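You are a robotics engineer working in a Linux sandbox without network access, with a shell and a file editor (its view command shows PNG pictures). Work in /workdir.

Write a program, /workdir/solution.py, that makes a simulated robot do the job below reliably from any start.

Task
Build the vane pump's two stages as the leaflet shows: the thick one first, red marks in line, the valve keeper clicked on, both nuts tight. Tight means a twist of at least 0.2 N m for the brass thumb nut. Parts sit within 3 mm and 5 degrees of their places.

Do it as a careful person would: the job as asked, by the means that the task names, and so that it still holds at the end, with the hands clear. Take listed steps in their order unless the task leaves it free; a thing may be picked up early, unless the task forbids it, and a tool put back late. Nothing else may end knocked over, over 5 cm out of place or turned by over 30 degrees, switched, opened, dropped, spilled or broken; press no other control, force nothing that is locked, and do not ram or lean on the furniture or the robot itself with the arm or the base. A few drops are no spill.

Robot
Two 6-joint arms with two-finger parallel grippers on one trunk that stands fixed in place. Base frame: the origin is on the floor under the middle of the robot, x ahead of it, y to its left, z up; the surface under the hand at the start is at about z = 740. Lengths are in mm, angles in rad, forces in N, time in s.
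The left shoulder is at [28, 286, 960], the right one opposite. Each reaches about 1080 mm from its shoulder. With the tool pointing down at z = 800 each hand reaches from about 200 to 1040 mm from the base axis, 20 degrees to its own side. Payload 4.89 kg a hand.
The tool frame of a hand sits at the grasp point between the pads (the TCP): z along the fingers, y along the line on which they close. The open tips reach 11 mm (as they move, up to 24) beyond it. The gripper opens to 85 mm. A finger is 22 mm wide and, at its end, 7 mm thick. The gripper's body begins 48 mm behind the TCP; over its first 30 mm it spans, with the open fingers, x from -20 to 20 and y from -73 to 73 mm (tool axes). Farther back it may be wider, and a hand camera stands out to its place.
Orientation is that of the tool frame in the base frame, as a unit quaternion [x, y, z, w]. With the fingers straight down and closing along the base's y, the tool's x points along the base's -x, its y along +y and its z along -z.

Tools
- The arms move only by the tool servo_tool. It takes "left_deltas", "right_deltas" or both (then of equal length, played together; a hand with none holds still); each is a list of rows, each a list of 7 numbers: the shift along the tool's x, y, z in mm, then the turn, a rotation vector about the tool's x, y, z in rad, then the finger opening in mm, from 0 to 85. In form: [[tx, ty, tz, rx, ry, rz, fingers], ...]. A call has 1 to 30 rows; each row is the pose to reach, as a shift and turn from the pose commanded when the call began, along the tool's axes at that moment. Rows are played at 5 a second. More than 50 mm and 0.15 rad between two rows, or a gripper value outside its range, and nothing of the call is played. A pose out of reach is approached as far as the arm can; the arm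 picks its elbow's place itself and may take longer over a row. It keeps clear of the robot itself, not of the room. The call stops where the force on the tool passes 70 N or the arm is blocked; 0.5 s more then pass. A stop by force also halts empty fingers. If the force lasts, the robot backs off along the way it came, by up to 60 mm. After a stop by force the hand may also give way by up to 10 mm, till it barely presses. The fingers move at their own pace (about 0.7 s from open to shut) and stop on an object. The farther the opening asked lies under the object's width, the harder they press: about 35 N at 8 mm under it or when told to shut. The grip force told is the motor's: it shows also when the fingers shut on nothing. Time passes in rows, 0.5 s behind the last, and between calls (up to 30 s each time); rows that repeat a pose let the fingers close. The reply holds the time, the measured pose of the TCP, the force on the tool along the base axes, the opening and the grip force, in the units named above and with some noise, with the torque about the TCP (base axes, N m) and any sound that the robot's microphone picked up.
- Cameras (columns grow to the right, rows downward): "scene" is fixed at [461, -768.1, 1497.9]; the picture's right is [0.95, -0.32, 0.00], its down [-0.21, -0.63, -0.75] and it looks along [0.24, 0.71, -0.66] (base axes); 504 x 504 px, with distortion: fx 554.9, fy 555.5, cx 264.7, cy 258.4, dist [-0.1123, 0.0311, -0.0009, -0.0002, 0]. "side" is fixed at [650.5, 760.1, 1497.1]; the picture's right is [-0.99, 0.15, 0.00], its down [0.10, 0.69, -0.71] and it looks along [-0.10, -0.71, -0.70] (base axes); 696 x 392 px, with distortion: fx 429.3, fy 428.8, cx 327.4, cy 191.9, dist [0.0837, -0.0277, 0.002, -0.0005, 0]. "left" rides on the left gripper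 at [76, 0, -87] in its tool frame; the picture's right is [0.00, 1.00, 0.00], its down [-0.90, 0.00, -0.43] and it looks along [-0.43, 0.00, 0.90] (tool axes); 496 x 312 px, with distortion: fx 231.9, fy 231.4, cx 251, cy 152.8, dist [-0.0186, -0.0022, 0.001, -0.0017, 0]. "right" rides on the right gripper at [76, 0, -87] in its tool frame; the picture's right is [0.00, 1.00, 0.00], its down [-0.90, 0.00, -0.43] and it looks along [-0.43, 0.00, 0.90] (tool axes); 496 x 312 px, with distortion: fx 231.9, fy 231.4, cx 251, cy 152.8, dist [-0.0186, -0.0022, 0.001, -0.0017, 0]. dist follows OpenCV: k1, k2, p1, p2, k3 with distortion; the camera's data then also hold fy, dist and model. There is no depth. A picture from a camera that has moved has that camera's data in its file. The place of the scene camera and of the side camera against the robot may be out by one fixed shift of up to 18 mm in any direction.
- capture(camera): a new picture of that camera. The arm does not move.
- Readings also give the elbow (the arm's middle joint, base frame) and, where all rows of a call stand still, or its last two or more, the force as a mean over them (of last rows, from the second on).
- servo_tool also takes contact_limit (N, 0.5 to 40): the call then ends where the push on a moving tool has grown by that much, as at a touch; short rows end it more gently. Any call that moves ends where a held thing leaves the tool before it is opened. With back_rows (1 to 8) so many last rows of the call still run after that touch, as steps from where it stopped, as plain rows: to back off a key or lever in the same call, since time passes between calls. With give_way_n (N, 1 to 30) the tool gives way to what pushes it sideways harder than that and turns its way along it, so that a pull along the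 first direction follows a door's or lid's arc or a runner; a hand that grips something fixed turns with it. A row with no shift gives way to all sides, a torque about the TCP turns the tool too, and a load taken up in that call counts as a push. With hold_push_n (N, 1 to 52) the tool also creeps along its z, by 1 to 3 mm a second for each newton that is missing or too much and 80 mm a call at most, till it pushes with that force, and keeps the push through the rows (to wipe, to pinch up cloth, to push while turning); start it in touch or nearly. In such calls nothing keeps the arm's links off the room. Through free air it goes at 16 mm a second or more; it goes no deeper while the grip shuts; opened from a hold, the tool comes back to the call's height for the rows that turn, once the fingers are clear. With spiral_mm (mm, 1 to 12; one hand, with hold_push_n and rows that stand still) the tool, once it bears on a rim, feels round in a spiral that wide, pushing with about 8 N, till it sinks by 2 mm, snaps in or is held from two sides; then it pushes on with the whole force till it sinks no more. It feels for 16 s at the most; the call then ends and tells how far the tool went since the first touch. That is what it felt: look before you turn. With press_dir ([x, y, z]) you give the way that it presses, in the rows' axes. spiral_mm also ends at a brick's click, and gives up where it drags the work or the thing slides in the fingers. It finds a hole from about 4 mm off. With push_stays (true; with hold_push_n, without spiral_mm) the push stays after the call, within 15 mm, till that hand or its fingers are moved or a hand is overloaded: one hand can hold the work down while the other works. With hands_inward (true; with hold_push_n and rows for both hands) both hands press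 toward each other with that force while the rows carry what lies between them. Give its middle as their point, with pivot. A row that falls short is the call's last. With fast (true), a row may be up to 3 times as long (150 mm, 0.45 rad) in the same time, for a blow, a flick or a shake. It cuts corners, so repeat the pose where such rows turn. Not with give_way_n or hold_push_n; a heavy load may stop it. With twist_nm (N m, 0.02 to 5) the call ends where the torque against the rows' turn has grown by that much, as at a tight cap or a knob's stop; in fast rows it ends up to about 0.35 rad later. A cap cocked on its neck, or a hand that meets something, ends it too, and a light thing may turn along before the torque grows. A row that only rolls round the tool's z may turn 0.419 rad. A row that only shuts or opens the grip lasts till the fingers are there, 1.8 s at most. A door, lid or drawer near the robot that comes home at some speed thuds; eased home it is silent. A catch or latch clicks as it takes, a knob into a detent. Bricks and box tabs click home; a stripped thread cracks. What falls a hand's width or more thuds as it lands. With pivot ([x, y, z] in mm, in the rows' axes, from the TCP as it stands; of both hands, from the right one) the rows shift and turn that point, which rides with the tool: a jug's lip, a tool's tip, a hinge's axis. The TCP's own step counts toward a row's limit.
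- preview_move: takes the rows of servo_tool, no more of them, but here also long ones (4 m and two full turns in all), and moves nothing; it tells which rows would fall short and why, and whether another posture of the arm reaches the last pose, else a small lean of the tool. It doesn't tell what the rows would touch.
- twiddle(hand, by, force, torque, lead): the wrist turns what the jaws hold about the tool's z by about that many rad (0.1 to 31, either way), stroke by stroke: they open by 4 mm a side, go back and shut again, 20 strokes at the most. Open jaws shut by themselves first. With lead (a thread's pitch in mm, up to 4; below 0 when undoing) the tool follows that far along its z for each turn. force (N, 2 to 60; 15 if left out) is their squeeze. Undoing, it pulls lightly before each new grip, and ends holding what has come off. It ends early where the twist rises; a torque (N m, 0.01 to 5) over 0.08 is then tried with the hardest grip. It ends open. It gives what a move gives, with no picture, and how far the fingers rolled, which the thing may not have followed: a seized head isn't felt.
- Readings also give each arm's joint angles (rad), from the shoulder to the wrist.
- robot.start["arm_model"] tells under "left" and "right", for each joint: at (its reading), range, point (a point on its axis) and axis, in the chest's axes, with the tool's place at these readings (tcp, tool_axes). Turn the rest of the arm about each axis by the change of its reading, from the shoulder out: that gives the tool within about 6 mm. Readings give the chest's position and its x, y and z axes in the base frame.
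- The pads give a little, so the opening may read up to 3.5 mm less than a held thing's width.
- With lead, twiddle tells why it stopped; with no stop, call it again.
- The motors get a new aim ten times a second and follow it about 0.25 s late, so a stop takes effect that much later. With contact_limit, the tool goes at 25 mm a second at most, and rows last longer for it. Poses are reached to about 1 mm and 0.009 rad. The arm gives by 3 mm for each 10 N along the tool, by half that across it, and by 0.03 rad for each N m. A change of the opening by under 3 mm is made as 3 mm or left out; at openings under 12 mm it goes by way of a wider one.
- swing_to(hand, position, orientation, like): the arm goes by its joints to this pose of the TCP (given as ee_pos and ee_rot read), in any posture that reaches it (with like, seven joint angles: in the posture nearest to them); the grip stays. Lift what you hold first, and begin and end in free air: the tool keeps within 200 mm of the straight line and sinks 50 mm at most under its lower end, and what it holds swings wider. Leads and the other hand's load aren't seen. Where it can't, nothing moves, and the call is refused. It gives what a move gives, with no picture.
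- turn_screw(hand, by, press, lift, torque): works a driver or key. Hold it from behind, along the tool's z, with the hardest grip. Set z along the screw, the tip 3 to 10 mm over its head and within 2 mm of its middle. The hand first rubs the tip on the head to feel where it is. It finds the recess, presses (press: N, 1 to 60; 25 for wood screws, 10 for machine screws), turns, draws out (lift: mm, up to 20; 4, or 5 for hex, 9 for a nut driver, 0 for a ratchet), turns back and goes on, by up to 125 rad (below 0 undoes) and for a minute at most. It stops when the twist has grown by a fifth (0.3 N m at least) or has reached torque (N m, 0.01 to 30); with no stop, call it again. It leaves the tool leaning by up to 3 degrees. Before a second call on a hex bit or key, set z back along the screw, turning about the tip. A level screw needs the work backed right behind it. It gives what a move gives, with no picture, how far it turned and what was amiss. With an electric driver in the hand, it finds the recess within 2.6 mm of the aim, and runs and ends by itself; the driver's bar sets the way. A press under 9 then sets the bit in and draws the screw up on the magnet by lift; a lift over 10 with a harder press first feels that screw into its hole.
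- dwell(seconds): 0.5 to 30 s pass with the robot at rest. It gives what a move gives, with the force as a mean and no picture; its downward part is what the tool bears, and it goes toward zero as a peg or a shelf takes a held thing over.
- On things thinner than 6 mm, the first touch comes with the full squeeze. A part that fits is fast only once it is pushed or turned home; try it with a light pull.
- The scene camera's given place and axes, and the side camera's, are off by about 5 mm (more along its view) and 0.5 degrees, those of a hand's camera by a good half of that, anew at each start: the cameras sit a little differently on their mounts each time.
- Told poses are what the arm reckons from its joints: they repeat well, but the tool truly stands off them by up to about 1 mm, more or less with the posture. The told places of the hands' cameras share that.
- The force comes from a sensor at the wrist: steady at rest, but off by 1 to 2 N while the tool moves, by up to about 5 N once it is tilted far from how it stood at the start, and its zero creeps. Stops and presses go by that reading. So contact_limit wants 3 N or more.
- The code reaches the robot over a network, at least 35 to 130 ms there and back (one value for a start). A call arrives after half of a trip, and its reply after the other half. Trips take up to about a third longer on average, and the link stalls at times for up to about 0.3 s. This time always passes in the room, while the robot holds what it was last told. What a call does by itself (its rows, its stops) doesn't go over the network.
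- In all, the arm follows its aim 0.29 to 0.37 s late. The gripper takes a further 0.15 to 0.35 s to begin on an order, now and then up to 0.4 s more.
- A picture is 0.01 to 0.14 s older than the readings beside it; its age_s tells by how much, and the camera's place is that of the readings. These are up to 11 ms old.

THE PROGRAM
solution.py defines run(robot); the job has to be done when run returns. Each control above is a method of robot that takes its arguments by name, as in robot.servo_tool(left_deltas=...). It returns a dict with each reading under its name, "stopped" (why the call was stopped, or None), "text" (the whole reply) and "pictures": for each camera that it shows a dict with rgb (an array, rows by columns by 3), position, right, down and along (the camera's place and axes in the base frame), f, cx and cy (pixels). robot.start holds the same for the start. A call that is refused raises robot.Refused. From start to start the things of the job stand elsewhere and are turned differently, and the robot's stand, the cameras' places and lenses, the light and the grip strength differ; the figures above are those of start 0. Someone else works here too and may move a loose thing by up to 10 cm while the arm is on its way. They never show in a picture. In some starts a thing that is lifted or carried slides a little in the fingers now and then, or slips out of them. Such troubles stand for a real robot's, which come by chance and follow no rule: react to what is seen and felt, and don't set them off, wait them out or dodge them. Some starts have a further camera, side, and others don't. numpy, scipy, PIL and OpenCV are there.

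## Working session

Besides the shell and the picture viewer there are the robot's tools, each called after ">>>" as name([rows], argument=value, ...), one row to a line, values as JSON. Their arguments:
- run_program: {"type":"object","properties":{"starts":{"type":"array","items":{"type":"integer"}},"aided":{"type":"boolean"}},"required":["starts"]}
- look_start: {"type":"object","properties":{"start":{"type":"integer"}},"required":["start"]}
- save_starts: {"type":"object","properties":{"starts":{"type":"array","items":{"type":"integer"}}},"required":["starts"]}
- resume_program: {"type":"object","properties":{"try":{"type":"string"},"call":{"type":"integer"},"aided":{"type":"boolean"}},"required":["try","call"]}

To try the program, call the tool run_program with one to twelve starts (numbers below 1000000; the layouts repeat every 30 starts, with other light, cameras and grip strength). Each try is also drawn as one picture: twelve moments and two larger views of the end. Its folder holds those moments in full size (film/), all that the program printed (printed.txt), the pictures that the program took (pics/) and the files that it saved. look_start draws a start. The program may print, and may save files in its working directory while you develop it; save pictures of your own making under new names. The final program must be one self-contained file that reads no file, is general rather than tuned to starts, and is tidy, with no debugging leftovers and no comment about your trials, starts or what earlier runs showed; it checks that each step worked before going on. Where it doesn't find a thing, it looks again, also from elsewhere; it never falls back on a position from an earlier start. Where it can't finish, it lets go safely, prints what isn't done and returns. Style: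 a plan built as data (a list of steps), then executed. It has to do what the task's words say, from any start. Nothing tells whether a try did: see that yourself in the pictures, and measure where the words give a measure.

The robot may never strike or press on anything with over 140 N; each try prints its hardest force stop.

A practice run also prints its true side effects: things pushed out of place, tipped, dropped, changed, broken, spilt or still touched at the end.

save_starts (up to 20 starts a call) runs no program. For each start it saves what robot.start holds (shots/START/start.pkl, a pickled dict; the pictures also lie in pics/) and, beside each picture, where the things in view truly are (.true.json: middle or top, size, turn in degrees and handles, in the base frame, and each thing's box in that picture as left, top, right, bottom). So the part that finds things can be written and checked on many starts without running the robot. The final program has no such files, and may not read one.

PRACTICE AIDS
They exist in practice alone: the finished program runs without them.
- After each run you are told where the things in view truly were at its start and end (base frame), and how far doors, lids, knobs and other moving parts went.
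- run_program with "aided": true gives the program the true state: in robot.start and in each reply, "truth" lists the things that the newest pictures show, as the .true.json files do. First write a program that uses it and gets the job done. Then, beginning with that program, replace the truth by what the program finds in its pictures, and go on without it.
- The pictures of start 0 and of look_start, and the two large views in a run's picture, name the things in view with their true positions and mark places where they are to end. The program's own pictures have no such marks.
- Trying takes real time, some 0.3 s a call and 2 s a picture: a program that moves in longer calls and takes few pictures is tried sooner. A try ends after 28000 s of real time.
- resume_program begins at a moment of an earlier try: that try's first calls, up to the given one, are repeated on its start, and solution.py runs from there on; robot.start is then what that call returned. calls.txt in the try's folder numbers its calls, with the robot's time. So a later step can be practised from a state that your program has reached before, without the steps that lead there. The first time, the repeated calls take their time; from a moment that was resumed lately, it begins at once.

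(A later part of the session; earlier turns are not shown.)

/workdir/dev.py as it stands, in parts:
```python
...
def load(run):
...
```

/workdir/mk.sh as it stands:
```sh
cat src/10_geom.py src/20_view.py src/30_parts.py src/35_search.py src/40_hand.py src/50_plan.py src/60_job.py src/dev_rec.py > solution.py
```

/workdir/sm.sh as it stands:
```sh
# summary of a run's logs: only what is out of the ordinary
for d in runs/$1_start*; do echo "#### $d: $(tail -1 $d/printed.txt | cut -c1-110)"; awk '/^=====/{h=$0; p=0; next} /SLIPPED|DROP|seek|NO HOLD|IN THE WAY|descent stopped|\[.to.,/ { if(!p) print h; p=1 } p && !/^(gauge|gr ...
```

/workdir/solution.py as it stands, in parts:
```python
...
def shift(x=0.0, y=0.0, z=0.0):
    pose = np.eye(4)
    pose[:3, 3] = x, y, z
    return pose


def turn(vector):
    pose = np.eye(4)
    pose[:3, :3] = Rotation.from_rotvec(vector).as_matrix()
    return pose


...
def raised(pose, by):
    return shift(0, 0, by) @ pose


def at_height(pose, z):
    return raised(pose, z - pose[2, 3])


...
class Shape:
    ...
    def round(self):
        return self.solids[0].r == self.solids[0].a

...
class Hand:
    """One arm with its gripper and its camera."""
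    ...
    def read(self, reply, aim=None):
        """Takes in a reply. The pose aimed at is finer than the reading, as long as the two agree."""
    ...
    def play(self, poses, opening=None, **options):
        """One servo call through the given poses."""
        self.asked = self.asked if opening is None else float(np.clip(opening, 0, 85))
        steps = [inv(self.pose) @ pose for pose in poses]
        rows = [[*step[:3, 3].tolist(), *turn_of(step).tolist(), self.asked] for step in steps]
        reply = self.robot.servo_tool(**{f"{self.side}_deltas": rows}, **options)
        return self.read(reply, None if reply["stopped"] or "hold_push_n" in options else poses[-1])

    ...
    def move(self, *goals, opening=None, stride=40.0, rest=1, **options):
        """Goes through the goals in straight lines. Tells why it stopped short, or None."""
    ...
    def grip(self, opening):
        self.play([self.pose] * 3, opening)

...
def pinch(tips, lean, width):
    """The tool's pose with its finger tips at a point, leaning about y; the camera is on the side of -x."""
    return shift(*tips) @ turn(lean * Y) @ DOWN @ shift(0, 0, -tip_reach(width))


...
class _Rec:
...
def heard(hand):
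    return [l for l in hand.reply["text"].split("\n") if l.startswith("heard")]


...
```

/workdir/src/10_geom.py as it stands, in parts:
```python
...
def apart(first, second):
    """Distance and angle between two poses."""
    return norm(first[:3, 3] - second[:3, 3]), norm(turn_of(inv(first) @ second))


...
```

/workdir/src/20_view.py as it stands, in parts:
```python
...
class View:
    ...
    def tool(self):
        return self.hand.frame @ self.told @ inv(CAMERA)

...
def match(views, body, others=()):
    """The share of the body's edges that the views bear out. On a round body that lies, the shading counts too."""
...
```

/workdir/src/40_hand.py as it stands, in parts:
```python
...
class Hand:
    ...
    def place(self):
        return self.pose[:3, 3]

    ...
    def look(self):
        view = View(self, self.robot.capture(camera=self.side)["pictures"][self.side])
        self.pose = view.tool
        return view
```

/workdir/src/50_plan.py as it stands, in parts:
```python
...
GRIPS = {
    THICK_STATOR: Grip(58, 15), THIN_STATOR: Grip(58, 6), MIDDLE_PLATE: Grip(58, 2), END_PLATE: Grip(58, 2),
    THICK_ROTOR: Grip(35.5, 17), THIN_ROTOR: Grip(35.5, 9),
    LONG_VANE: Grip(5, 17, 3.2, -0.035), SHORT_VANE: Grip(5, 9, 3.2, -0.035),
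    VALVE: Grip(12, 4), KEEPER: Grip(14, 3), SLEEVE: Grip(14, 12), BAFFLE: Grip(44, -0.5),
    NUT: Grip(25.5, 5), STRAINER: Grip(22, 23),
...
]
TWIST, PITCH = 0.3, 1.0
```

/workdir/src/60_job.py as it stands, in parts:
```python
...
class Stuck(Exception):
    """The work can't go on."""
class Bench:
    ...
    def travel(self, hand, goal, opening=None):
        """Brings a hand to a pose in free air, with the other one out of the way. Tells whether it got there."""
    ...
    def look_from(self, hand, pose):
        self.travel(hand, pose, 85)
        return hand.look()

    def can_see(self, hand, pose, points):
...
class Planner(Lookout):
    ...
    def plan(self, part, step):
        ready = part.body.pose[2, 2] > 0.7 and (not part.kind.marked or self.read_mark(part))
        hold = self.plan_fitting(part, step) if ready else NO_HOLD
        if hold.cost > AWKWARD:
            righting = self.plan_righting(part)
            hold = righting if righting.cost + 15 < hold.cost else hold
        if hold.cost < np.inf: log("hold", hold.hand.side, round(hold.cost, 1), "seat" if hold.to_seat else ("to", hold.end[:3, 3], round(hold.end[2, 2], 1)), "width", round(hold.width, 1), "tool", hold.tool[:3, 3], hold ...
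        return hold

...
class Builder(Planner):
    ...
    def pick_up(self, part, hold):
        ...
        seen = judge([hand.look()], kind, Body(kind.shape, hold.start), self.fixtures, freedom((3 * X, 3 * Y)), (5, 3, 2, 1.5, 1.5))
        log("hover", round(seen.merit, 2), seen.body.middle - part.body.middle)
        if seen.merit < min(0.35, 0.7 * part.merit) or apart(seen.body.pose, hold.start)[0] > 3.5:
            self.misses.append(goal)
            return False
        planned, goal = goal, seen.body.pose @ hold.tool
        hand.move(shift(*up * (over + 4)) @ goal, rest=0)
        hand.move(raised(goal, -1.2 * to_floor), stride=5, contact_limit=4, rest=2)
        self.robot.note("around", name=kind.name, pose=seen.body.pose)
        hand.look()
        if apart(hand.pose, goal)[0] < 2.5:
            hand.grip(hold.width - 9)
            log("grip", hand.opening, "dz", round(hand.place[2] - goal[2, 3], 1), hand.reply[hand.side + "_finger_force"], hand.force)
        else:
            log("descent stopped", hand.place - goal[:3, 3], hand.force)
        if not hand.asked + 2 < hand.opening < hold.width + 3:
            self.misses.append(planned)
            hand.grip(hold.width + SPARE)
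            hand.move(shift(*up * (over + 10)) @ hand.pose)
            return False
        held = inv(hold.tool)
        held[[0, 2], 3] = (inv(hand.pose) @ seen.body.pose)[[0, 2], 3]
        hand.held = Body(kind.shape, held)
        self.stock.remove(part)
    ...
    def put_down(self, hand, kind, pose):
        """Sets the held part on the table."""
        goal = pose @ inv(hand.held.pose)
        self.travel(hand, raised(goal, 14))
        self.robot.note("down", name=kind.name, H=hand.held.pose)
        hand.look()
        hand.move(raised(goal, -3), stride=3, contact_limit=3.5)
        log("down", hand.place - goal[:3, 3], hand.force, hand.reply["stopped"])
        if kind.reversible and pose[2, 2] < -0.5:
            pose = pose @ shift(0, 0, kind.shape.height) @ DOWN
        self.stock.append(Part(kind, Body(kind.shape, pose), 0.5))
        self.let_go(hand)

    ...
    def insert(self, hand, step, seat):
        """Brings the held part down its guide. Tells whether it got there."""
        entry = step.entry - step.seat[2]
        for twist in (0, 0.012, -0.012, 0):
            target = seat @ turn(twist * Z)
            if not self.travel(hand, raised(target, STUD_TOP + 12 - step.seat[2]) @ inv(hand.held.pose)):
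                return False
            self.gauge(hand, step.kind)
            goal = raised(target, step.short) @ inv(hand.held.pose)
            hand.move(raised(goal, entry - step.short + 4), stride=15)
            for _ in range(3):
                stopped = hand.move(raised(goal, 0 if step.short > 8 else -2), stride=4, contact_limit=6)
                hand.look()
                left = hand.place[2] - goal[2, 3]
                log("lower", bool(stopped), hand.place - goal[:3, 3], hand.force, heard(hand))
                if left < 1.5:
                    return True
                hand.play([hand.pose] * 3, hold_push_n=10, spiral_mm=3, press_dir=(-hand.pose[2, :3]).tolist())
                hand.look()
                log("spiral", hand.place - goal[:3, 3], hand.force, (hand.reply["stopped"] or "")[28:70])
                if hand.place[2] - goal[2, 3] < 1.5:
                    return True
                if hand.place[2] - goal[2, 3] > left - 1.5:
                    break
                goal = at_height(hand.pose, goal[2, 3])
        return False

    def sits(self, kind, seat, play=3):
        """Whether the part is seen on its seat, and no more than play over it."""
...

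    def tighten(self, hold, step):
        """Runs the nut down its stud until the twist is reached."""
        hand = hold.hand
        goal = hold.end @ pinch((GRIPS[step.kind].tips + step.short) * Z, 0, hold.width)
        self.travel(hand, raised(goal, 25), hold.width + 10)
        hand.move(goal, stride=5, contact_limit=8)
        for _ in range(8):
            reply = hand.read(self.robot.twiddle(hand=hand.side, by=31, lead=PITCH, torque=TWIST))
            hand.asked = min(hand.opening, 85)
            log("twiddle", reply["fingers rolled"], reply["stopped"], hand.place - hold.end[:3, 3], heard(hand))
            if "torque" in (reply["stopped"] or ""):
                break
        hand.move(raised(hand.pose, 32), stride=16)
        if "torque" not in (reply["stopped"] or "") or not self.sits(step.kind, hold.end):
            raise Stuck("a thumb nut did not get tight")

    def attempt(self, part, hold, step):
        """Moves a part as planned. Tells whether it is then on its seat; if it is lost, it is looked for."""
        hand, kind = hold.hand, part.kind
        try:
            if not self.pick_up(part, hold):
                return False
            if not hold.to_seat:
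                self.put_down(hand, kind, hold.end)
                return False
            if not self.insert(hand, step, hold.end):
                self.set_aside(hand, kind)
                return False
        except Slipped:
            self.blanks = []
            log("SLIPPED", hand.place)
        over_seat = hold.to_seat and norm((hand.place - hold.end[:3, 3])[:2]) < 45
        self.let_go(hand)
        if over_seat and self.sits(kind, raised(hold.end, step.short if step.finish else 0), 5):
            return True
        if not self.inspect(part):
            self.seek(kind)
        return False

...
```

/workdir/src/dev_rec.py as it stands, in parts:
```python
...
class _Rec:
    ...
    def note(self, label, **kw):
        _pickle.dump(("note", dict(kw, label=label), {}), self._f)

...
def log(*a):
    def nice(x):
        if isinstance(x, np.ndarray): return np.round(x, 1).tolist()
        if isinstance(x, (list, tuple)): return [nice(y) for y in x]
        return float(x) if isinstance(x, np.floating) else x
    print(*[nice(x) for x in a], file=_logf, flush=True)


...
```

View /workdir/v/leaf1.png

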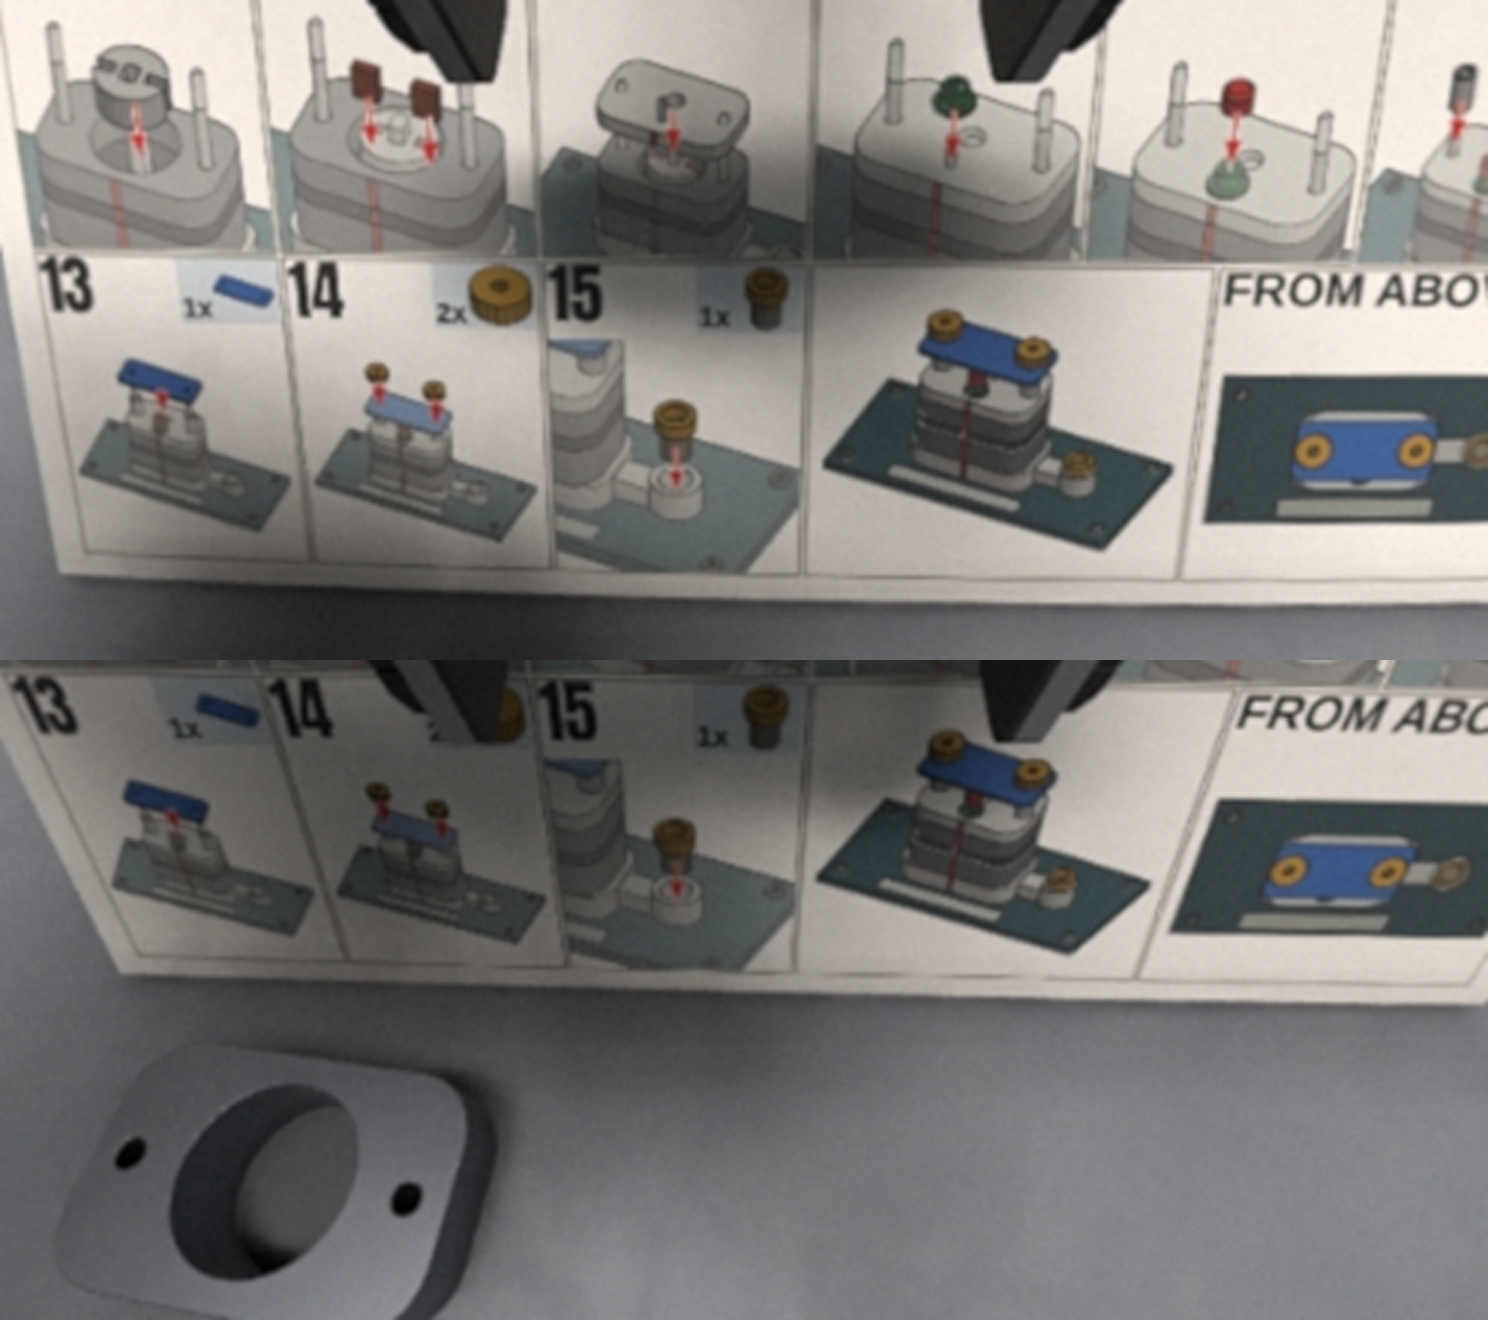

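View /workdir/v/leaf2.png

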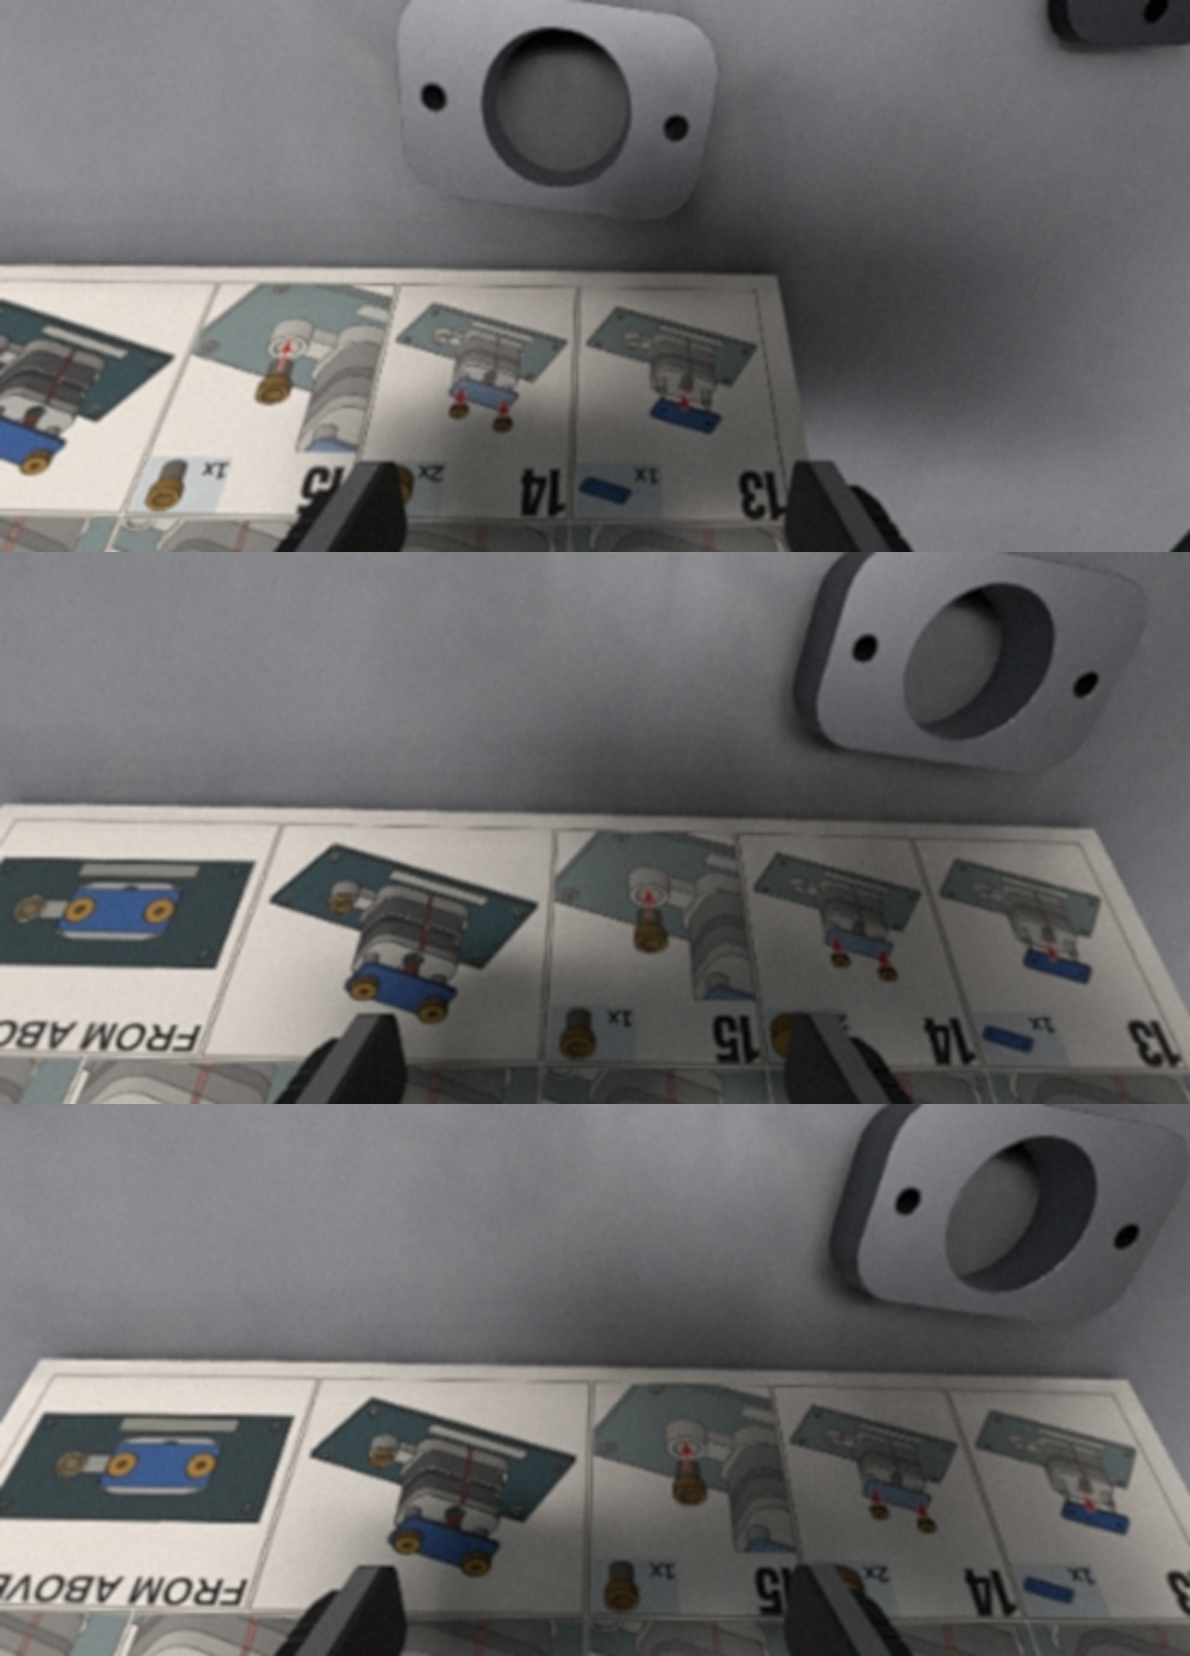

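```bash
cd /workdir; grep -h -E "^(twiddle|press)" runs/024_start3[01]/log.txt | cut -c1-260; echo; grep -h -E "^press" runs/024_*/log.txt | awk '{print $2}' | sort | uniq -c; cat > t43.py <<'E'
import sys,glob,re,collections,numpy as np
D=collections.defaultdict(lambda: collections.defaultdict(list))
for run in sys.argv[1:]:
  for f in glob.glob(f'runs/{run}_*/log.txt'):
    for l in open(f):
        if l.startswith('====='): k=l[6:l.index(' call')]
        elif l.startswith('placed'):
            m=re.match(r'placed (\d) \[(.*?)\] (\S+)',l); off=eval(m[2]); D[k]['pm'].append(float(m[3])); D[k]['pz'].append(off[2]); D[k]['pn'].append(int(m[1]))
        elif l.startswith('hover'): D[k]['hov'].append(float(l.split()[1]))
        elif l.startswith('spiral'): D[k]['sp'].append(1)
        elif l.startswith('lower'): D[k]['lo'].append(1)
        elif l.startswith('inspect'):
            m=re.match(r'inspect (\D+) (\S+)',l); D[k]['ins'].append(float(m[2]))
for k,d in D.items():
    print(f"{k:15} n={len(d['pm']):3} placed merit {np.min(d['pm']):.2f}/{np.percentile(d['pm'],10):.2f} dz {np.min(d['pz']):5.1f}..{np.max(d['pz']):5.1f} extra {sum(n>2 for n in d['pn'])} hover {np.min(d['hov']):.2f}/{np.percentile(d['hov'],10):.2f} inspect {np.percentile(d['ins'],10):.2f} spirals {len(d['sp'])}/{len(d['lo'])}")
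E
python t43.py 024
```

```text
press True [-0.0, -0.7, -1.2]
twiddle 17.977 None [-0.3, -0.8, 34.1] []
twiddle 15.708 None [0.3, -0.4, 32.1] []
twiddle 4.398 the twist at the wrist rose to the torque asked for [0.1, -0.3, 31.4] []
twiddle 17.802 None [0.2, -0.1, 33.3] []
twiddle 15.708 None [-0.1, -0.9, 31.5] []
twiddle 5.306 the twist at the wrist rose to the torque asked for [0.6, -0.2, 30.9] []
press True [-0.1, -0.2, -1.3]
twiddle 17.977 None [-0.9, -0.1, 33.0] []
twiddle 15.708 None [-0.2, -0.5, 31.0] []
twiddle 4.433 the twist at the wrist rose to the torque asked for [0.2, 0.3, 29.9] []
twiddle 17.802 None [-0.6, -0.1, 32.9] []
twiddle 15.708 None [-0.1, 0.6, 30.6] []
twiddle 4.451 the twist at the wrist rose to the torque asked for [-0.1, 0.3, 29.6] []

     10 True
thick stator    n= 10 placed merit 0.70/0.72 dz  -1.2..  0.7 extra 0 hover 0.65/0.66 inspect 0.70 spirals 6/14
thick rotor     n= 10 placed merit 0.64/0.68 dz  -0.5..  0.8 extra 0 hover 0.54/0.58 inspect 0.66 spirals 1/10
long vane       n= 20 placed merit 0.36/0.40 dz   0.4..  2.7 extra 0 hover 0.60/0.61 inspect 0.49 spirals 3/20
middle plate    n= 10 placed merit 0.62/0.63 dz  -0.5..  1.0 extra 0 hover 0.60/0.64 inspect 0.63 spirals 6/10
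thin stator     n= 10 placed merit 0.65/0.66 dz  -0.0..  0.8 extra 0 hover 0.68/0.68 inspect 0.71 spirals 6/10
thin rotor      n= 10 placed merit 0.73/0.76 dz   0.1..  0.9 extra 0 hover 0.03/0.53 inspect 0.63 spirals 1/10
short vane      n= 20 placed merit 0.40/0.42 dz   0.0..  3.0 extra 0 hover 0.53/0.56 inspect 0.58 spirals 5/20
end plate       n= 10 placed merit 0.60/0.62 dz  -0.1..  0.8 extra 0 hover 0.69/0.70 inspect 0.71 spirals 6/10
exhaust valve   n= 10 placed merit 0.50/0.51 dz   0.1..  1.3 extra 0 hover 0.54/0.57 inspect 0.60 spirals 6/10
valve keeper    n= 10 placed merit 0.53/0.56 dz  -0.4..  1.0 extra 0 hover 0.63/0.65 inspect 0.70 spirals 8/10
spacer sleeve   n= 20 placed merit 0.39/0.47 dz   0.1..  1.8 extra 0 hover 0.43/0.49 inspect 0.59 spirals 1/20
oil baffle      n= 10 placed merit 0.63/0.63 dz   0.5..  1.1 extra 0 hover 0.69/0.70 inspect 0.77 spirals 1/10
thumb nut       n= 40 placed merit 0.69/0.71 dz   0.0..  1.3 extra 0 hover 0.57/0.69 inspect 0.61 spirals 1/20
inlet strainer  n= 10 placed merit 0.76/0.76 dz   0.4..  1.6 extra 0 hover 0.62/0.64 inspect 0.75 spirals 5/12
```

```bash
cd /workdir; sh mk.sh; cat >> solution.py <<'E'


def run(robot):
    robot = _Rec(robot)
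    hand = Hand(robot, "right")
    for y in (-16, 56):
        goal = shift(670, y, 864) @ pinch(5 * Z, 0, 25.5)
        hand.move(at_height(hand.pose, 1000), at_height(goal, 1000), raised(goal, 25), opening=36)
        hand.move(goal, stride=5, contact_limit=8)
        hand.grip(15)
        print("nut", y, hand.opening, hand.reply["right_moment"])
        for k in range(14):
            hand.play([hand.pose @ turn(0.012 * Z)] * 3)
            print(k, round(0.012 * (k + 1), 3), hand.reply["right_moment"][2], end=" | ")
            if abs(hand.reply["right_moment"][2]) > 0.27:
                break
        hand.grip(36)
        hand.move(raised(hand.pose, 40))
        print()
E
tail -2 runs/024_start37/calls.txt
```

```text
590 1418.9 s capture
591 1425.0 s servo_tool
```

>>> resume_program(try="024_start37", call=591)

```text
start 37: the program ran to its end; ended at 1485 s after 38 calls; force stops 0; side effects: none; picture: runs/025_start37/film.png
truly, at the start (base frame, mm): thick stator middle [735.0, 333.0, 753.0], turned 172.0 degrees; thick rotor middle [801.0, 140.0, 753.0], turned -170.0 degrees; long vane middle [514.0, -149.0, 761.0], turned -90.0 degrees; long vane middle [514.0, -189.0, 761.0], turned -90.0 degrees; thin stator middle [526.0, 56.0, 749.0], turned 152.0 degrees; thin rotor middle [694.0, 224.0, 749.0], turned -140.0 degrees; short vane middle [582.0, -40.0, 749.0], turned 128.0 degrees; short vane middle [477.0, -23.0, 749.0], turned 49.0 degrees; black middle plate middle [523.0, 197.0, 745.0], turned 98.0 degrees; silver end plate middle [514.0, 352.0, 755.0], turned 19.0 degrees; exhaust valve middle [605.0, 196.0, 745.0], turned 149.0 degrees; inlet strainer middle [570.0, -310.0, 755.0], turned -56.0 degrees;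 blue oil baffle middle [668.0, -264.0, 756.0], turned -57.0 degrees; spacer sleeve middle [445.0, -2.0, 753.0], turned 84.0 degrees; spacer sleeve middle [799.0, -27.0, 753.0], turned -119.0 degrees; valve keeper middle [509.0, -327.0, 746.0], turned -93.0 degrees
truly, at the end (base frame, mm): thick stator middle [670.0, 19.0, 781.0], turned -90.0 degrees; thick rotor middle [674.0, 20.0, 781.0], turned 90.0 degrees; long vane middle [674.0, 5.0, 781.0], turned 90.0 degrees; long vane middle [674.0, 34.0, 781.0], turned 90.0 degrees; thin stator middle [670.0, 20.0, 813.0], turned -90.0 degrees; thin rotor middle [673.0, 20.0, 813.0], turned 90.0 degrees; short vane middle [673.0, 34.0, 813.0], turned -90.0 degrees; black middle plate middle [670.0, 19.0, 799.0], turned -90.0 degrees; silver end plate middle [671.0, 20.0, 837.0], turned -90.0 degrees; exhaust valve middle [654.0, 20.0, 839.0], turned 56.0 degrees; inlet strainer middle [670.0, -63.0, 765.0], turned 61.0 degrees; blue oil baffle middle [670.0, 20.0, 862.0], turned 90.0 degrees; spacer sleeve middle [669.0, -16.0, 847.0], turned 84.0 degrees; spacer sleeve middle [670.0, 56.0, 847.0], turned -113.0 degrees; valve keeper middle [655.0, 20.0, 851.0], turned -3.0 degrees; brass thumb nut middle [670.0, 56.0, 872.0], turned 55.0 degrees
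nut -16 25.2 [-0.22, -0.03, 0.0]
0 0.012 0.04 | 1 0.024 -0.01 | 2 0.036 0.01 | 3 0.048 0.0 | 4 0.06 0.05 | 5 0.072 0.04 | 6 0.084 0.14 | 7 0.096 0.18 | 8 0.108 0.17 | 9 0.12 0.24 | 10 0.132 0.19 | 11 0.144 0.25 | 12 0.156 0.19 | 13 0.168 0.24 | 
nut 56 26.0 [-0.41, -0.01, -0.01]
0 0.012 0.11 | 1 0.024 0.14 | 2 0.036 0.09 | 3 0.048 0.11 | 4 0.06 0.06 | 5 0.072 0.16 | 6 0.084 0.16 | 7 0.096 0.07 | 8 0.108 0.11 | 9 0.12 0.08 | 10 0.132 0.11 | 11 0.144 0.08 | 12 0.156 0.08 | 13 0.168 0.04 |
```

```bash
cd /workdir; python - <<'E'
from dev import *
from scipy.spatial.transform import Rotation as Rt
R=load('024_start37')
for n,kw,r in R:
    if n=='twiddle': print(kw, '\n'.join(l for l in r['text'].split('\n') if not l.startswith(('left' if kw['hand']=='right' else 'right','chest')) and 'joint' not in l and 'elbow' not in l)[:900].replace('\n',' | ')); print()
R=load('025_start37')
for n,kw,r in R[1:]:
    M=Rt.from_quat(r['right_ee_rot']).as_matrix(); print(round(np.arctan2(-M[1,0],-M[0,0]),3), r['right_moment'][2], r['right_grip_width'], r['right_finger_force'], r['right_ft_force'], end=' | ')
E
```

```text
{'hand': 'right', 'by': 31, 'lead': 1.0, 'torque': 0.3} time: 1037.2 | right_ee_pos: [670.1, -16.3, 896.3] | right_ee_rot: [0.909, 0.416, -0.007, -0.005] | right_ft_force: [0.5, 0.4, 0.4] | right_mean force: [0.66, 0.18, 0.14] | right_moment: [-0.08, 0.06, -0.01] | right_grip_width: 38.1 | right_finger_force: 0.0 | fingers rolled: 17.977 | strokes: 7

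{'hand': 'right', 'by': 31, 'lead': 1.0, 'torque': 0.3} time: 1101.9 | right_ee_pos: [670.1, -16.4, 894.1] | right_ee_rot: [0.91, 0.415, -0.002, -0.006] | right_ft_force: [0.7, -0.1, 0.0] | right_mean force: [0.77, 0.02, 0.04] | right_moment: [-0.01, 0.08, -0.01] | right_grip_width: 38.1 | right_finger_force: 0.0 | fingers rolled: 15.708 | strokes: 6

{'hand': 'right', 'by': 31, 'lead': 1.0, 'torque': 0.3} time: 1138.5 | right_ee_pos: [669.9, -16.5, 893.8] | right_ee_rot: [-0.157, 0.988, 0.004, -0.005] | right_ft_force: [0.2, 0.2, 0.0] | right_mean force: [0.5, 0.0, 0.09] | right_moment: [-0.05, 0.01, -0.01] | right_grip_width: 37.5 | right_finger_force: 0.0 | fingers rolled: 4.398 | strokes: 4 | stopped: the twist at the wrist rose to the torque asked for

{'hand': 'right', 'by': 31, 'lead': 1.0, 'torque': 0.3} time: 1261.5 | right_ee_pos: [669.8, 55.6, 896.1] | right_ee_rot: [0.865, 0.502, 0.001, -0.005] | right_ft_force: [0.5, 0.3, 0.2] | right_mean force: [0.56, 0.27, 0.23] | right_moment: [-0.07, 0.04, 0.01] | right_grip_width: 38.9 | right_finger_force: 0.1 | fingers rolled: 17.802 | strokes: 7

{'hand': 'right', 'by': 31, 'lead': 1.0, 'torque': 0.3} time: 1326.2 | right_ee_pos: [669.8, 55.5, 894.4] | right_ee_rot: [0.865, 0.501, 0.002, -0.002] | right_ft_force: [0.7, 0.6, 0.2] | right_mean force: [0.54, 0.42, 0.37] | right_moment: [-0.11, 0.07, 0.0] | right_grip_width: 38.9 | right_finger_force: 0.0 | fingers rolled: 15.708 | strokes: 6

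{'hand': 'right', 'by': 31, 'lead': 1.0, 'torque': 0.3} time: 1363.1 | right_ee_pos: [669.8, 55.4, 894.1] | right_ee_rot: [-0.181, 0.984, 0.005, 0.001] | right_ft_force: [0.8, 0.5, 0.1] | right_mean force: [0.7, 0.47, 0.31] | right_moment: [-0.08, 0.09, 0.0] | right_grip_width: 38.9 | right_finger_force: 0.1 | fingers rolled: 4.485 | strokes: 4 | stopped: the twist at the wrist rose to the torque asked for

-0.008 0.01 35.6 0.0 [0.5, 0.7, 0.5] | 0.002 0.01 35.6 0.0 [0.7, 0.4, 0.0] | -0.0 0.0 25.2 33.7 [0.4, -1.3, 0.5] | -0.008 0.04 25.2 33.1 [1.8, -3.6, 1.0] | -0.02 -0.01 25.2 32.8 [1.3, -2.4, 0.4] | -0.03 0.01 25.2 33.3 [1.5, -3.4, 0.7] | -0.048 0.0 25.2 32.3 [2.0, -3.1, 0.6] | -0.054 0.05 24.9 32.6 [1.4, -2.7, 0.6] | -0.062 0.04 24.9 31.9 [1.7, -2.9, 0.5] | -0.078 0.14 24.9 32.3 [1.3, -2.8, 0.5] | -0.088 0.18 24.9 31.6 [2.1, -2.6, 0.4] | -0.102 0.17 24.9 32.0 [0.9, 0.1, 0.6] | -0.106 0.24 24.9 31.7 [0.2, 0.5, 0.9] | -0.12 0.19 24.9 32.4 [-0.5, -0.2, 1.5] | -0.132 0.25 24.9 32.2 [1.9, 0.7, 0.7] | -0.144 0.19 24.9 32.1 [0.8, 0.3, 0.5] | -0.156 0.24 24.9 32.3 [0.6, 0.4, 0.9] | -0.166 0.02 36.1 0.0 [0.7, 0.7, 0.6] | -0.166 -0.01 36.1 0.0 [0.3, 0.0, -0.1] | 0.004 0.0 36.1 0.0 [0.5, 0.5, 0.9] | 0.004 0.01 36.1 0.0 [0.6, 0.4, 0.3] | 0.004 -0.01 26.0 34.4 [0.4, -1.8, 1.1] | -0.0 0.11 26.0 34.1 [-2.1, -3.2, 1.5] | -0.016 0.14 26.0 34.5 [-1.3, -3.0, 1.7] | -0.03 0.09 26.0 34.3 [-1.3, -2.7, 1.1] | -0.036 0.11 26.0 34.0 [-1.6, -2.0, 0.5] | -0.05 0.06 26.0 34.0 [0.7, 0.3, 0.7] | -0.066 0.16 26.0 33.8 [1.0, 1.4, 0.7] | -0.076 0.16 25.5 33.7 [0.6, 0.9, 0.7] | -0.09 0.07 25.5 33.8 [0.1, -0.1, 0.8] | -0.098 0.11 25.5 33.5 [0.5, -0.2, 1.2] | -0.116 0.08 25.5 33.9 [-1.5, -1.3, 0.9] | -0.126 0.11 25.5 33.5 [1.2, 0.2, 0.4] | -0.136 0.08 25.5 32.8 [0.9, 0.8, 0.2] | -0.154 0.08 25.5 32.9 [0.6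, 0.4, 0.6] | -0.162 0.04 25.5 33.2 [0.6, 0.3, 1.0] | -0.162 0.01 36.4 0.1 [0.7, 0.6, 0.7] | -0.162 -0.02 36.4 0.2 [0.8, 0.6, 0.2] | 
```

```bash
cd /workdir; sh mk.sh; cat >> solution.py <<'E'


def run(robot):
    robot = _Rec(robot)
    hand = Hand(robot, "right")
    def nuts():
        for cam in ("scene", "right"):
            T = [(t["centre"][1], t["yaw"]) for t in robot.capture(camera=cam)["truth"] if "nut" in t["name"]]
            if len(T) == 2: break
        return T
    print(nuts())
    for y in (-16, 56):
        goal = shift(670, y, 864) @ pinch(5 * Z, 0, 25.5)
        for torque in (0.2, 0.25, 0.3, 0.4, 0.5):
            hand.move(at_height(hand.pose, 1000), at_height(goal, 1000), raised(goal, 25), opening=36)
            hand.move(goal, stride=5, contact_limit=8)
            r = hand.read(robot.twiddle(hand="right", by=3, lead=1, torque=torque))
            hand.asked = hand.opening
            hand.move(raised(hand.pose, 60)); hand.move(hand.rest)
            print(y, torque, r["fingers rolled"], (r["stopped"] or "")[:60], heard(hand), nuts())
E
```

```text
(no output)
```

>>> resume_program(try="024_start37", call=591, aided=true)

```text
start 37: the program ran to its end; ended at 1709 s after 61 calls; force stops 0; side effects: none; picture: runs/026_start37/film.png
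truly, at the start (base frame, mm): thick stator middle [735.0, 333.0, 753.0], turned 172.0 degrees; thick rotor middle [801.0, 140.0, 753.0], turned -170.0 degrees; long vane middle [514.0, -149.0, 761.0], turned -90.0 degrees; long vane middle [514.0, -189.0, 761.0], turned -90.0 degrees; thin stator middle [526.0, 56.0, 749.0], turned 152.0 degrees; thin rotor middle [694.0, 224.0, 749.0], turned -140.0 degrees; short vane middle [582.0, -40.0, 749.0], turned 128.0 degrees; short vane middle [477.0, -23.0, 749.0], turned 49.0 degrees; black middle plate middle [523.0, 197.0, 745.0], turned 98.0 degrees; silver end plate middle [514.0, 352.0, 755.0], turned 19.0 degrees; exhaust valve middle [605.0, 196.0, 745.0], turned 149.0 degrees; inlet strainer middle [570.0, -310.0, 755.0], turned -56.0 degrees; blue oil baffle middle [668.0, -264.0, 756.0], turned -57.0 degrees; spacer sleeve middle [445.0, -2.0, 753.0], turned 84.0 degrees; spacer sleeve middle [799.0, -27.0, 753.0], turned -119.0 degrees; valve keeper middle [509.0, -327.0, 746.0], turned -93.0 degrees
truly, at the end (base frame, mm): thick stator middle [670.0, 19.0, 781.0], turned -90.0 degrees; thin stator middle [670.0, 20.0, 813.0], turned -90.0 degrees; black middle plate middle [670.0, 19.0, 799.0], turned -90.0 degrees; silver end plate middle [671.0, 20.0, 837.0], turned -90.0 degrees; exhaust valve middle [654.0, 20.0, 839.0], turned 56.0 degrees; inlet strainer middle [670.0, -63.0, 765.0], turned 61.0 degrees; blue oil baffle middle [670.0, 20.0, 862.0], turned 90.0 degrees; spacer sleeve middle [669.0, -16.0, 847.0], turned 84.0 degrees; spacer sleeve middle [670.0, 56.0, 847.0], turned -113.0 degrees; valve keeper middle [655.0, 20.0, 851.0], turned -3.0 degrees; brass thumb nut middle [670.0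, 56.0, 872.0], turned 31.0 degrees; brass thumb nut middle [670.0, -16.0, 872.0], turned 53.0 degrees; blue vial middle [560.0, -500.0, 777.0], turned -90.0 degrees; red vial middle [560.0, -550.0, 777.0], turned -90.0 degrees; yellow vial middle [560.0, -600.0, 777.0], turned -90.0 degrees; vial block middle [560.0, -550.0, 750.0], turned -90.0 degrees
[(56.0, 56.0), (-16.0, 66.0)]
-16 0.2 0.0 the twist at the wrist rose to the torque asked for [] [(56.0, 56.0), (-16.0, 64.0)]
-16 0.25 0.14 the twist at the wrist rose to the torque asked for [] [(56.0, 56.0), (-16.0, 60.0)]
-16 0.3 0.14 the twist at the wrist rose to the torque asked for [] [(56.0, 56.0), (-16.0, 56.0)]
-16 0.4 0.314 the twist at the wrist rose to the torque asked for [] [(56.0, 56.0), (-16.0, 55.0)]
-16 0.5 3.002  [] [(56.0, 56.0), (-16.0, 53.0)]
56 0.2 0.0 the twist at the wrist rose to the torque asked for [] [(56.0, 56.0), (-16.0, 53.0)]
56 0.25 0.14 the twist at the wrist rose to the torque asked for [] [(56.0, 53.0), (-16.0, 53.0)]
56 0.3 0.349 the twist at the wrist rose to the torque asked for [] [(56.0, 48.0), (-16.0, 53.0)]
56 0.4 0.82 the twist at the wrist rose to the torque asked for [] [(56.0, 34.0), (-16.0, 53.0)]
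56 0.5 3.002  [] [(56.0, 31.0), (-16.0, 53.0)]
```

```bash
cd /workdir; sh mk.sh; cat >> solution.py <<'E'


def run(robot):
    robot = _Rec(robot)
    hand = Hand(robot, "right")
    def nuts():
        for cam in ("scene", "right"):
            T = [(t["centre"][1:], t["yaw"]) for t in robot.capture(camera=cam)["truth"] if "nut" in t["name"] and abs(t["centre"][1] - y) < 5]
            if T: break
        return T
    for y in (56, -16):
        goal = shift(670, y, 864) @ pinch(5 * Z, 0, 25.5)
        for by, torque in ((-1.0, 0.6), (-1.0, 0.6), (3, 0.04), (3, 0.08), (3, 0.12), (3, 0.16), (3, 0.2), (3, 0.25), (3, 0.3), (3, 0.35), (3, 0.4)):
            hand.move(at_height(hand.pose, 1000), at_height(goal, 1000), raised(goal, 25), opening=36)
            hand.move(goal, stride=5, contact_limit=8)
            r = hand.read(robot.twiddle(hand="right", by=by, lead=np.sign(by) * 1.0, torque=torque))
            hand.asked = hand.opening
            hand.grip(38)
            hand.move(raised(hand.pose, 60)); hand.move(hand.rest)
            print(by, torque, r["fingers rolled"], r["strokes"], (r["stopped"] or "")[18:40], *heard(hand), nuts())
E
```

```text
(no output)
```

>>> resume_program(try="024_start37", call=591, aided=true)

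```text
start 37: the program ran to its end; ended at 2008 s after 154 calls; force stops 0; side effects: none; picture: runs/027_start37/film.png
truly, at the start (base frame, mm): thick stator middle [735.0, 333.0, 753.0], turned 172.0 degrees; thick rotor middle [801.0, 140.0, 753.0], turned -170.0 degrees; long vane middle [514.0, -149.0, 761.0], turned -90.0 degrees; long vane middle [514.0, -189.0, 761.0], turned -90.0 degrees; thin stator middle [526.0, 56.0, 749.0], turned 152.0 degrees; thin rotor middle [694.0, 224.0, 749.0], turned -140.0 degrees; short vane middle [582.0, -40.0, 749.0], turned 128.0 degrees; short vane middle [477.0, -23.0, 749.0], turned 49.0 degrees; black middle plate middle [523.0, 197.0, 745.0], turned 98.0 degrees; silver end plate middle [514.0, 352.0, 755.0], turned 19.0 degrees; exhaust valve middle [605.0, 196.0, 745.0], turned 149.0 degrees; inlet strainer middle [570.0, -310.0, 755.0], turned -56.0 degrees; blue oil baffle middle [668.0, -264.0, 756.0], turned -57.0 degrees; spacer sleeve middle [445.0, -2.0, 753.0], turned 84.0 degrees; spacer sleeve middle [799.0, -27.0, 753.0], turned -119.0 degrees; valve keeper middle [509.0, -327.0, 746.0], turned -93.0 degrees
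truly, at the end (base frame, mm): thick stator middle [670.0, 19.0, 781.0], turned -90.0 degrees; thin stator middle [670.0, 20.0, 813.0], turned -90.0 degrees; black middle plate middle [670.0, 19.0, 799.0], turned -90.0 degrees; silver end plate middle [671.0, 20.0, 837.0], turned -90.0 degrees; exhaust valve middle [654.0, 20.0, 839.0], turned 56.0 degrees; inlet strainer middle [670.0, -63.0, 765.0], turned 61.0 degrees; blue oil baffle middle [670.0, 20.0, 862.0], turned 90.0 degrees; spacer sleeve middle [669.0, -16.0, 847.0], turned 84.0 degrees; valve keeper middle [655.0, 20.0, 851.0], turned -3.0 degrees; brass thumb nut middle [670.0, 56.0, 872.0], turned 34.0 degrees; brass thumb nut middle [670.0, -16.0, 872.0], turned 55.0 degrees; blue vial middle [560.0, -500.0, 777.0], turned -90.0 degrees; red vial middle [560.0, -550.0, 777.0], turned -90.0 degrees; yellow vial middle [560.0, -600.0, 777.0], turned -90.0 degrees; vial block middle [560.0, -550.0, 750.0], turned -90.0 degrees; vane block middle [514.0, -209.0, 747.0], turned -90.0 degrees
-1.0 0.6 -0.995 1  [([56.0, 872.0], 114.0)]
-1.0 0.6 -0.995 1  [([56.0, 872.0], 168.0)]
3 0.04 0.838 2 rist rose to the torqu [([56.0, 872.0], 108.0)]
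3 0.08 0.14 2 rist rose to the torqu [([56.0, 872.0], 89.0)]
3 0.12 0.0 2 rist rose to the torqu [([56.0, 872.0], 79.0)]
3 0.16 0.0 2 rist rose to the torqu [([56.0, 872.0], 63.0)]
3 0.2 0.14 2 rist rose to the torqu [([56.0, 872.0], 60.0)]
3 0.25 0.14 2 rist rose to the torqu [([56.0, 872.0], 55.0)]
3 0.3 0.314 2 rist rose to the torqu [([56.0, 872.0], 46.0)]
3 0.35 0.942 2 rist rose to the torqu [([56.0, 872.0], 35.0)]
3 0.4 0.0 2 rist rose to the torqu [([56.0, 872.0], 34.0)]
-1.0 0.6 -0.995 1  [([-16.0, 872.0], 124.0)]
-1.0 0.6 -0.995 1  [([-16.0, 872.0], -178.0)]
3 0.04 1.065 3 rist rose to the torqu [([-16.0, 872.0], 108.0)]
3 0.08 0.0 2 rist rose to the torqu [([-16.0, 872.0], 106.0)]
3 0.12 0.0 2 rist rose to the torqu [([-16.0, 872.0], 100.0)]
3 0.16 0.14 2 rist rose to the torqu [([-16.0, 872.0], 93.0)]
3 0.2 0.332 2 rist rose to the torqu [([-16.0, 872.0], 87.0)]
3 0.25 0.367 2 rist rose to the torqu [([-16.0, 872.0], 76.0)]
3 0.3 0.0 2 rist rose to the torqu [([-16.0, 872.0], 60.0)]
3 0.35 0.14 2 rist rose to the torqu [([-16.0, 872.0], 56.0)]
3 0.4 0.297 2 rist rose to the torqu [([-16.0, 872.0], 55.0)]
```

```bash
cd /workdir; python - <<'E'
p='src/60_job.py'; s=open(p).read()
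def rep(a,b,n=1):
    global s
    assert s.count(a)==n,(a,s.count(a))
    s=s.replace(a,b)
old=s[s.index("    def tighten(self, hold, step):"):s.index("    def attempt(self")]
rep(old,'''    def twist(self, hand, by, torque):
        """Turns the nut between the fingers by that much at most. Tells whether the torque was reached."""
        reply = hand.read(self.robot.twiddle(hand=hand.side, by=by, lead=PITCH, torque=torque))
        hand.asked = min(hand.opening, 85)
        log("twiddle", torque, reply["fingers rolled"], reply["stopped"], hand.place, heard(hand))
        return "torque" in (reply["stopped"] or "")

    def tighten(self, hold, step):
        """Runs the nut down its stud until it is tight, and a little more to be safe."""
        hand = hold.hand
        goal = hold.end @ pinch((GRIPS[step.kind].tips + step.short) * Z, 0, hold.width)
        self.travel(hand, raised(goal, 25), hold.width + 10)
        hand.move(goal, stride=5, contact_limit=8)
        tight = any(self.twist(hand, 31, TIGHT) for _ in range(8))
        if tight:
            self.twist(hand, 1, FIRM)
        hand.move(raised(hand.pose, 32), stride=16)
        if not (tight and self.sits(step.kind, hold.end)):
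            raise Stuck("a thumb nut did not get tight")

''')
# the looks that only served the logs
rep('''        self.robot.note("around", name=kind.name, pose=seen.body.pose)
        hand.look()
        if apart(hand.pose, goal)[0] < 2.5:
            hand.grip(hold.width - 9)
            log("grip", hand.opening, "dz", round(hand.place[2] - goal[2, 3], 1), hand.reply[hand.side + "_finger_force"], hand.force)
        else:
            log("descent stopped", hand.place - goal[:3, 3], hand.force)
''','''        log("descent stopped" if apart(hand.pose, goal)[0] >= 2.5 else "descent", hand.place - goal[:3, 3], hand.force)
        if apart(hand.pose, goal)[0] < 2.5:
            hand.grip(hold.width - 9)
            log("grip", hand.opening, "dz", round(hand.place[2] - goal[2, 3], 1), hand.reply[hand.side + "_finger_force"], hand.force)
''')
rep('''        self.robot.note("down", name=kind.name, H=hand.held.pose)
        hand.look()
''','')
rep('''                hand.look()
                left =''','''                left =''')
rep('''                hand.look()
                log("spiral"''','''                log("spiral"''')
rep('''                stopped = hand.move(raised(goal, 0 if''','''                hand.move(raised(goal, 0 if''')
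rep('log("lower", bool(stopped),','log("lower", bool(hand.reply["stopped"]),')
rep('''        if hold.cost < np.inf: log("hold", hold.hand.side, round(hold.cost, 1), "seat" if hold.to_seat else ("to", hold.end[:3, 3], round(hold.end[2, 2], 1)), "width", round(hold.width, 1), "tool", hold.tool[:3, 3], hold.tool[:3, 2].round(2).tolist())
''','''        log(*told(hold))
''')
open(p,'w').write(s)
p='src/50_plan.py'; s=open(p).read()
rep("TWIST, PITCH = 0.3, 1.0","TIGHT, FIRM, PITCH = 0.3, 0.4, 1.0")
open(p,'w').write(s)
open('src/dev_rec.py','a').write('''

def told(hold):
    if hold.cost == np.inf:
        return ["hold none"]
    return ["hold", hold.hand.side, round(hold.cost, 1), "seat" if hold.to_seat else ("to", hold.end[:3, 3], round(hold.end[2, 2], 1)), "width", round(hold.width, 1), "tool", hold.tool[:3, 3], hold.tool[:3, 2].round(2).tolist()]
''')
open('final.sh','w').write('''# the program without its logging
cat src/10_geom.py src/20_view.py src/30_parts.py src/35_search.py src/40_hand.py src/50_plan.py src/60_job.py | grep -v -E '^\\s*(log|self\\.robot\\.note)\\(' > ${1:-solution.py}
''')
E
sh final.sh f.py; python -c "import f"; wc f.py; awk 'length>120{c++} length>130{d++} END{print c,d}' f.py; awk 'length>120{print FILENAME":"FNR": "length}' f.py | tr '\n' ' '; python -m pyflakes f.py 2>&1 | head; grep -n -E "force|\.reply" f.py
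```

```text
 1629  9649 78403 f.py
40 12
f.py:154: 134 f.py:263: 126 f.py:305: 127 f.py:397: 129 f.py:401: 121 f.py:406: 127 f.py:491: 124 f.py:588: 125 f.py:603: 130 f.py:628: 128 f.py:639: 121 f.py:700: 125 f.py:705: 126 f.py:740: 133 f.py:751: 125 f.py:764: 124 f.py:799: 122 f.py:830: 121 f.py:1102: 125 f.py:1176: 121 f.py:1190: 126 f.py:1213: 129 f.py:1251: 125 f.py:1310: 126 f.py:1334: 124 f.py:1357: 145 f.py:1365: 133 f.py:1367: 135 f.py:1373: 142 f.py:1386: 131 f.py:1393: 121 f.py:1399: 142 f.py:1404: 127 f.py:1407: 139 f.py:1413: 152 f.py:1430: 132 f.py:1448: 132 f.py:1474: 129 f.py:1492: 127 f.py:1527: 129 
python3.13: No module named pyflakes
857:        self.reply = reply
864:        self.force = np.array(reply.get(f"{side}_mean force", reply[f"{side}_ft_force"]))
1540:        clicked = any("snap" in hand.play([hand.pose] * 6, hold_push_n=force)["text"] for force in (30, 36, 44))
```

```bash
cd /workdir; python - <<'E'
p='src/40_hand.py'; s=open(p).read()
s=s.replace('''        self.reply = reply
''','').replace('''        self.force = np.array(reply.get(f"{side}_mean force", reply[f"{side}_ft_force"]))
''','')
open(p,'w').write(s)
open('src/dev_rec.py','a').write('''

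_read = Hand.read


def _reading(self, reply, aim=None):
    self.reply, self.force = reply, np.array(reply.get(f"{self.side}_mean force", reply[f"{self.side}_ft_force"]))
    return _read(self, reply, aim)


Hand.read = _reading
''')
p='sm.sh'; s=open(p).read(); s=s.replace("/^(gauge|grip|","/^(descent \\[|gauge|grip|"); open(p,'w').write(s)
E
sh mk.sh; python -c "import solution"; rm -rf old/src_028; cp -r src old/src_028
```

```text
(no output)
```

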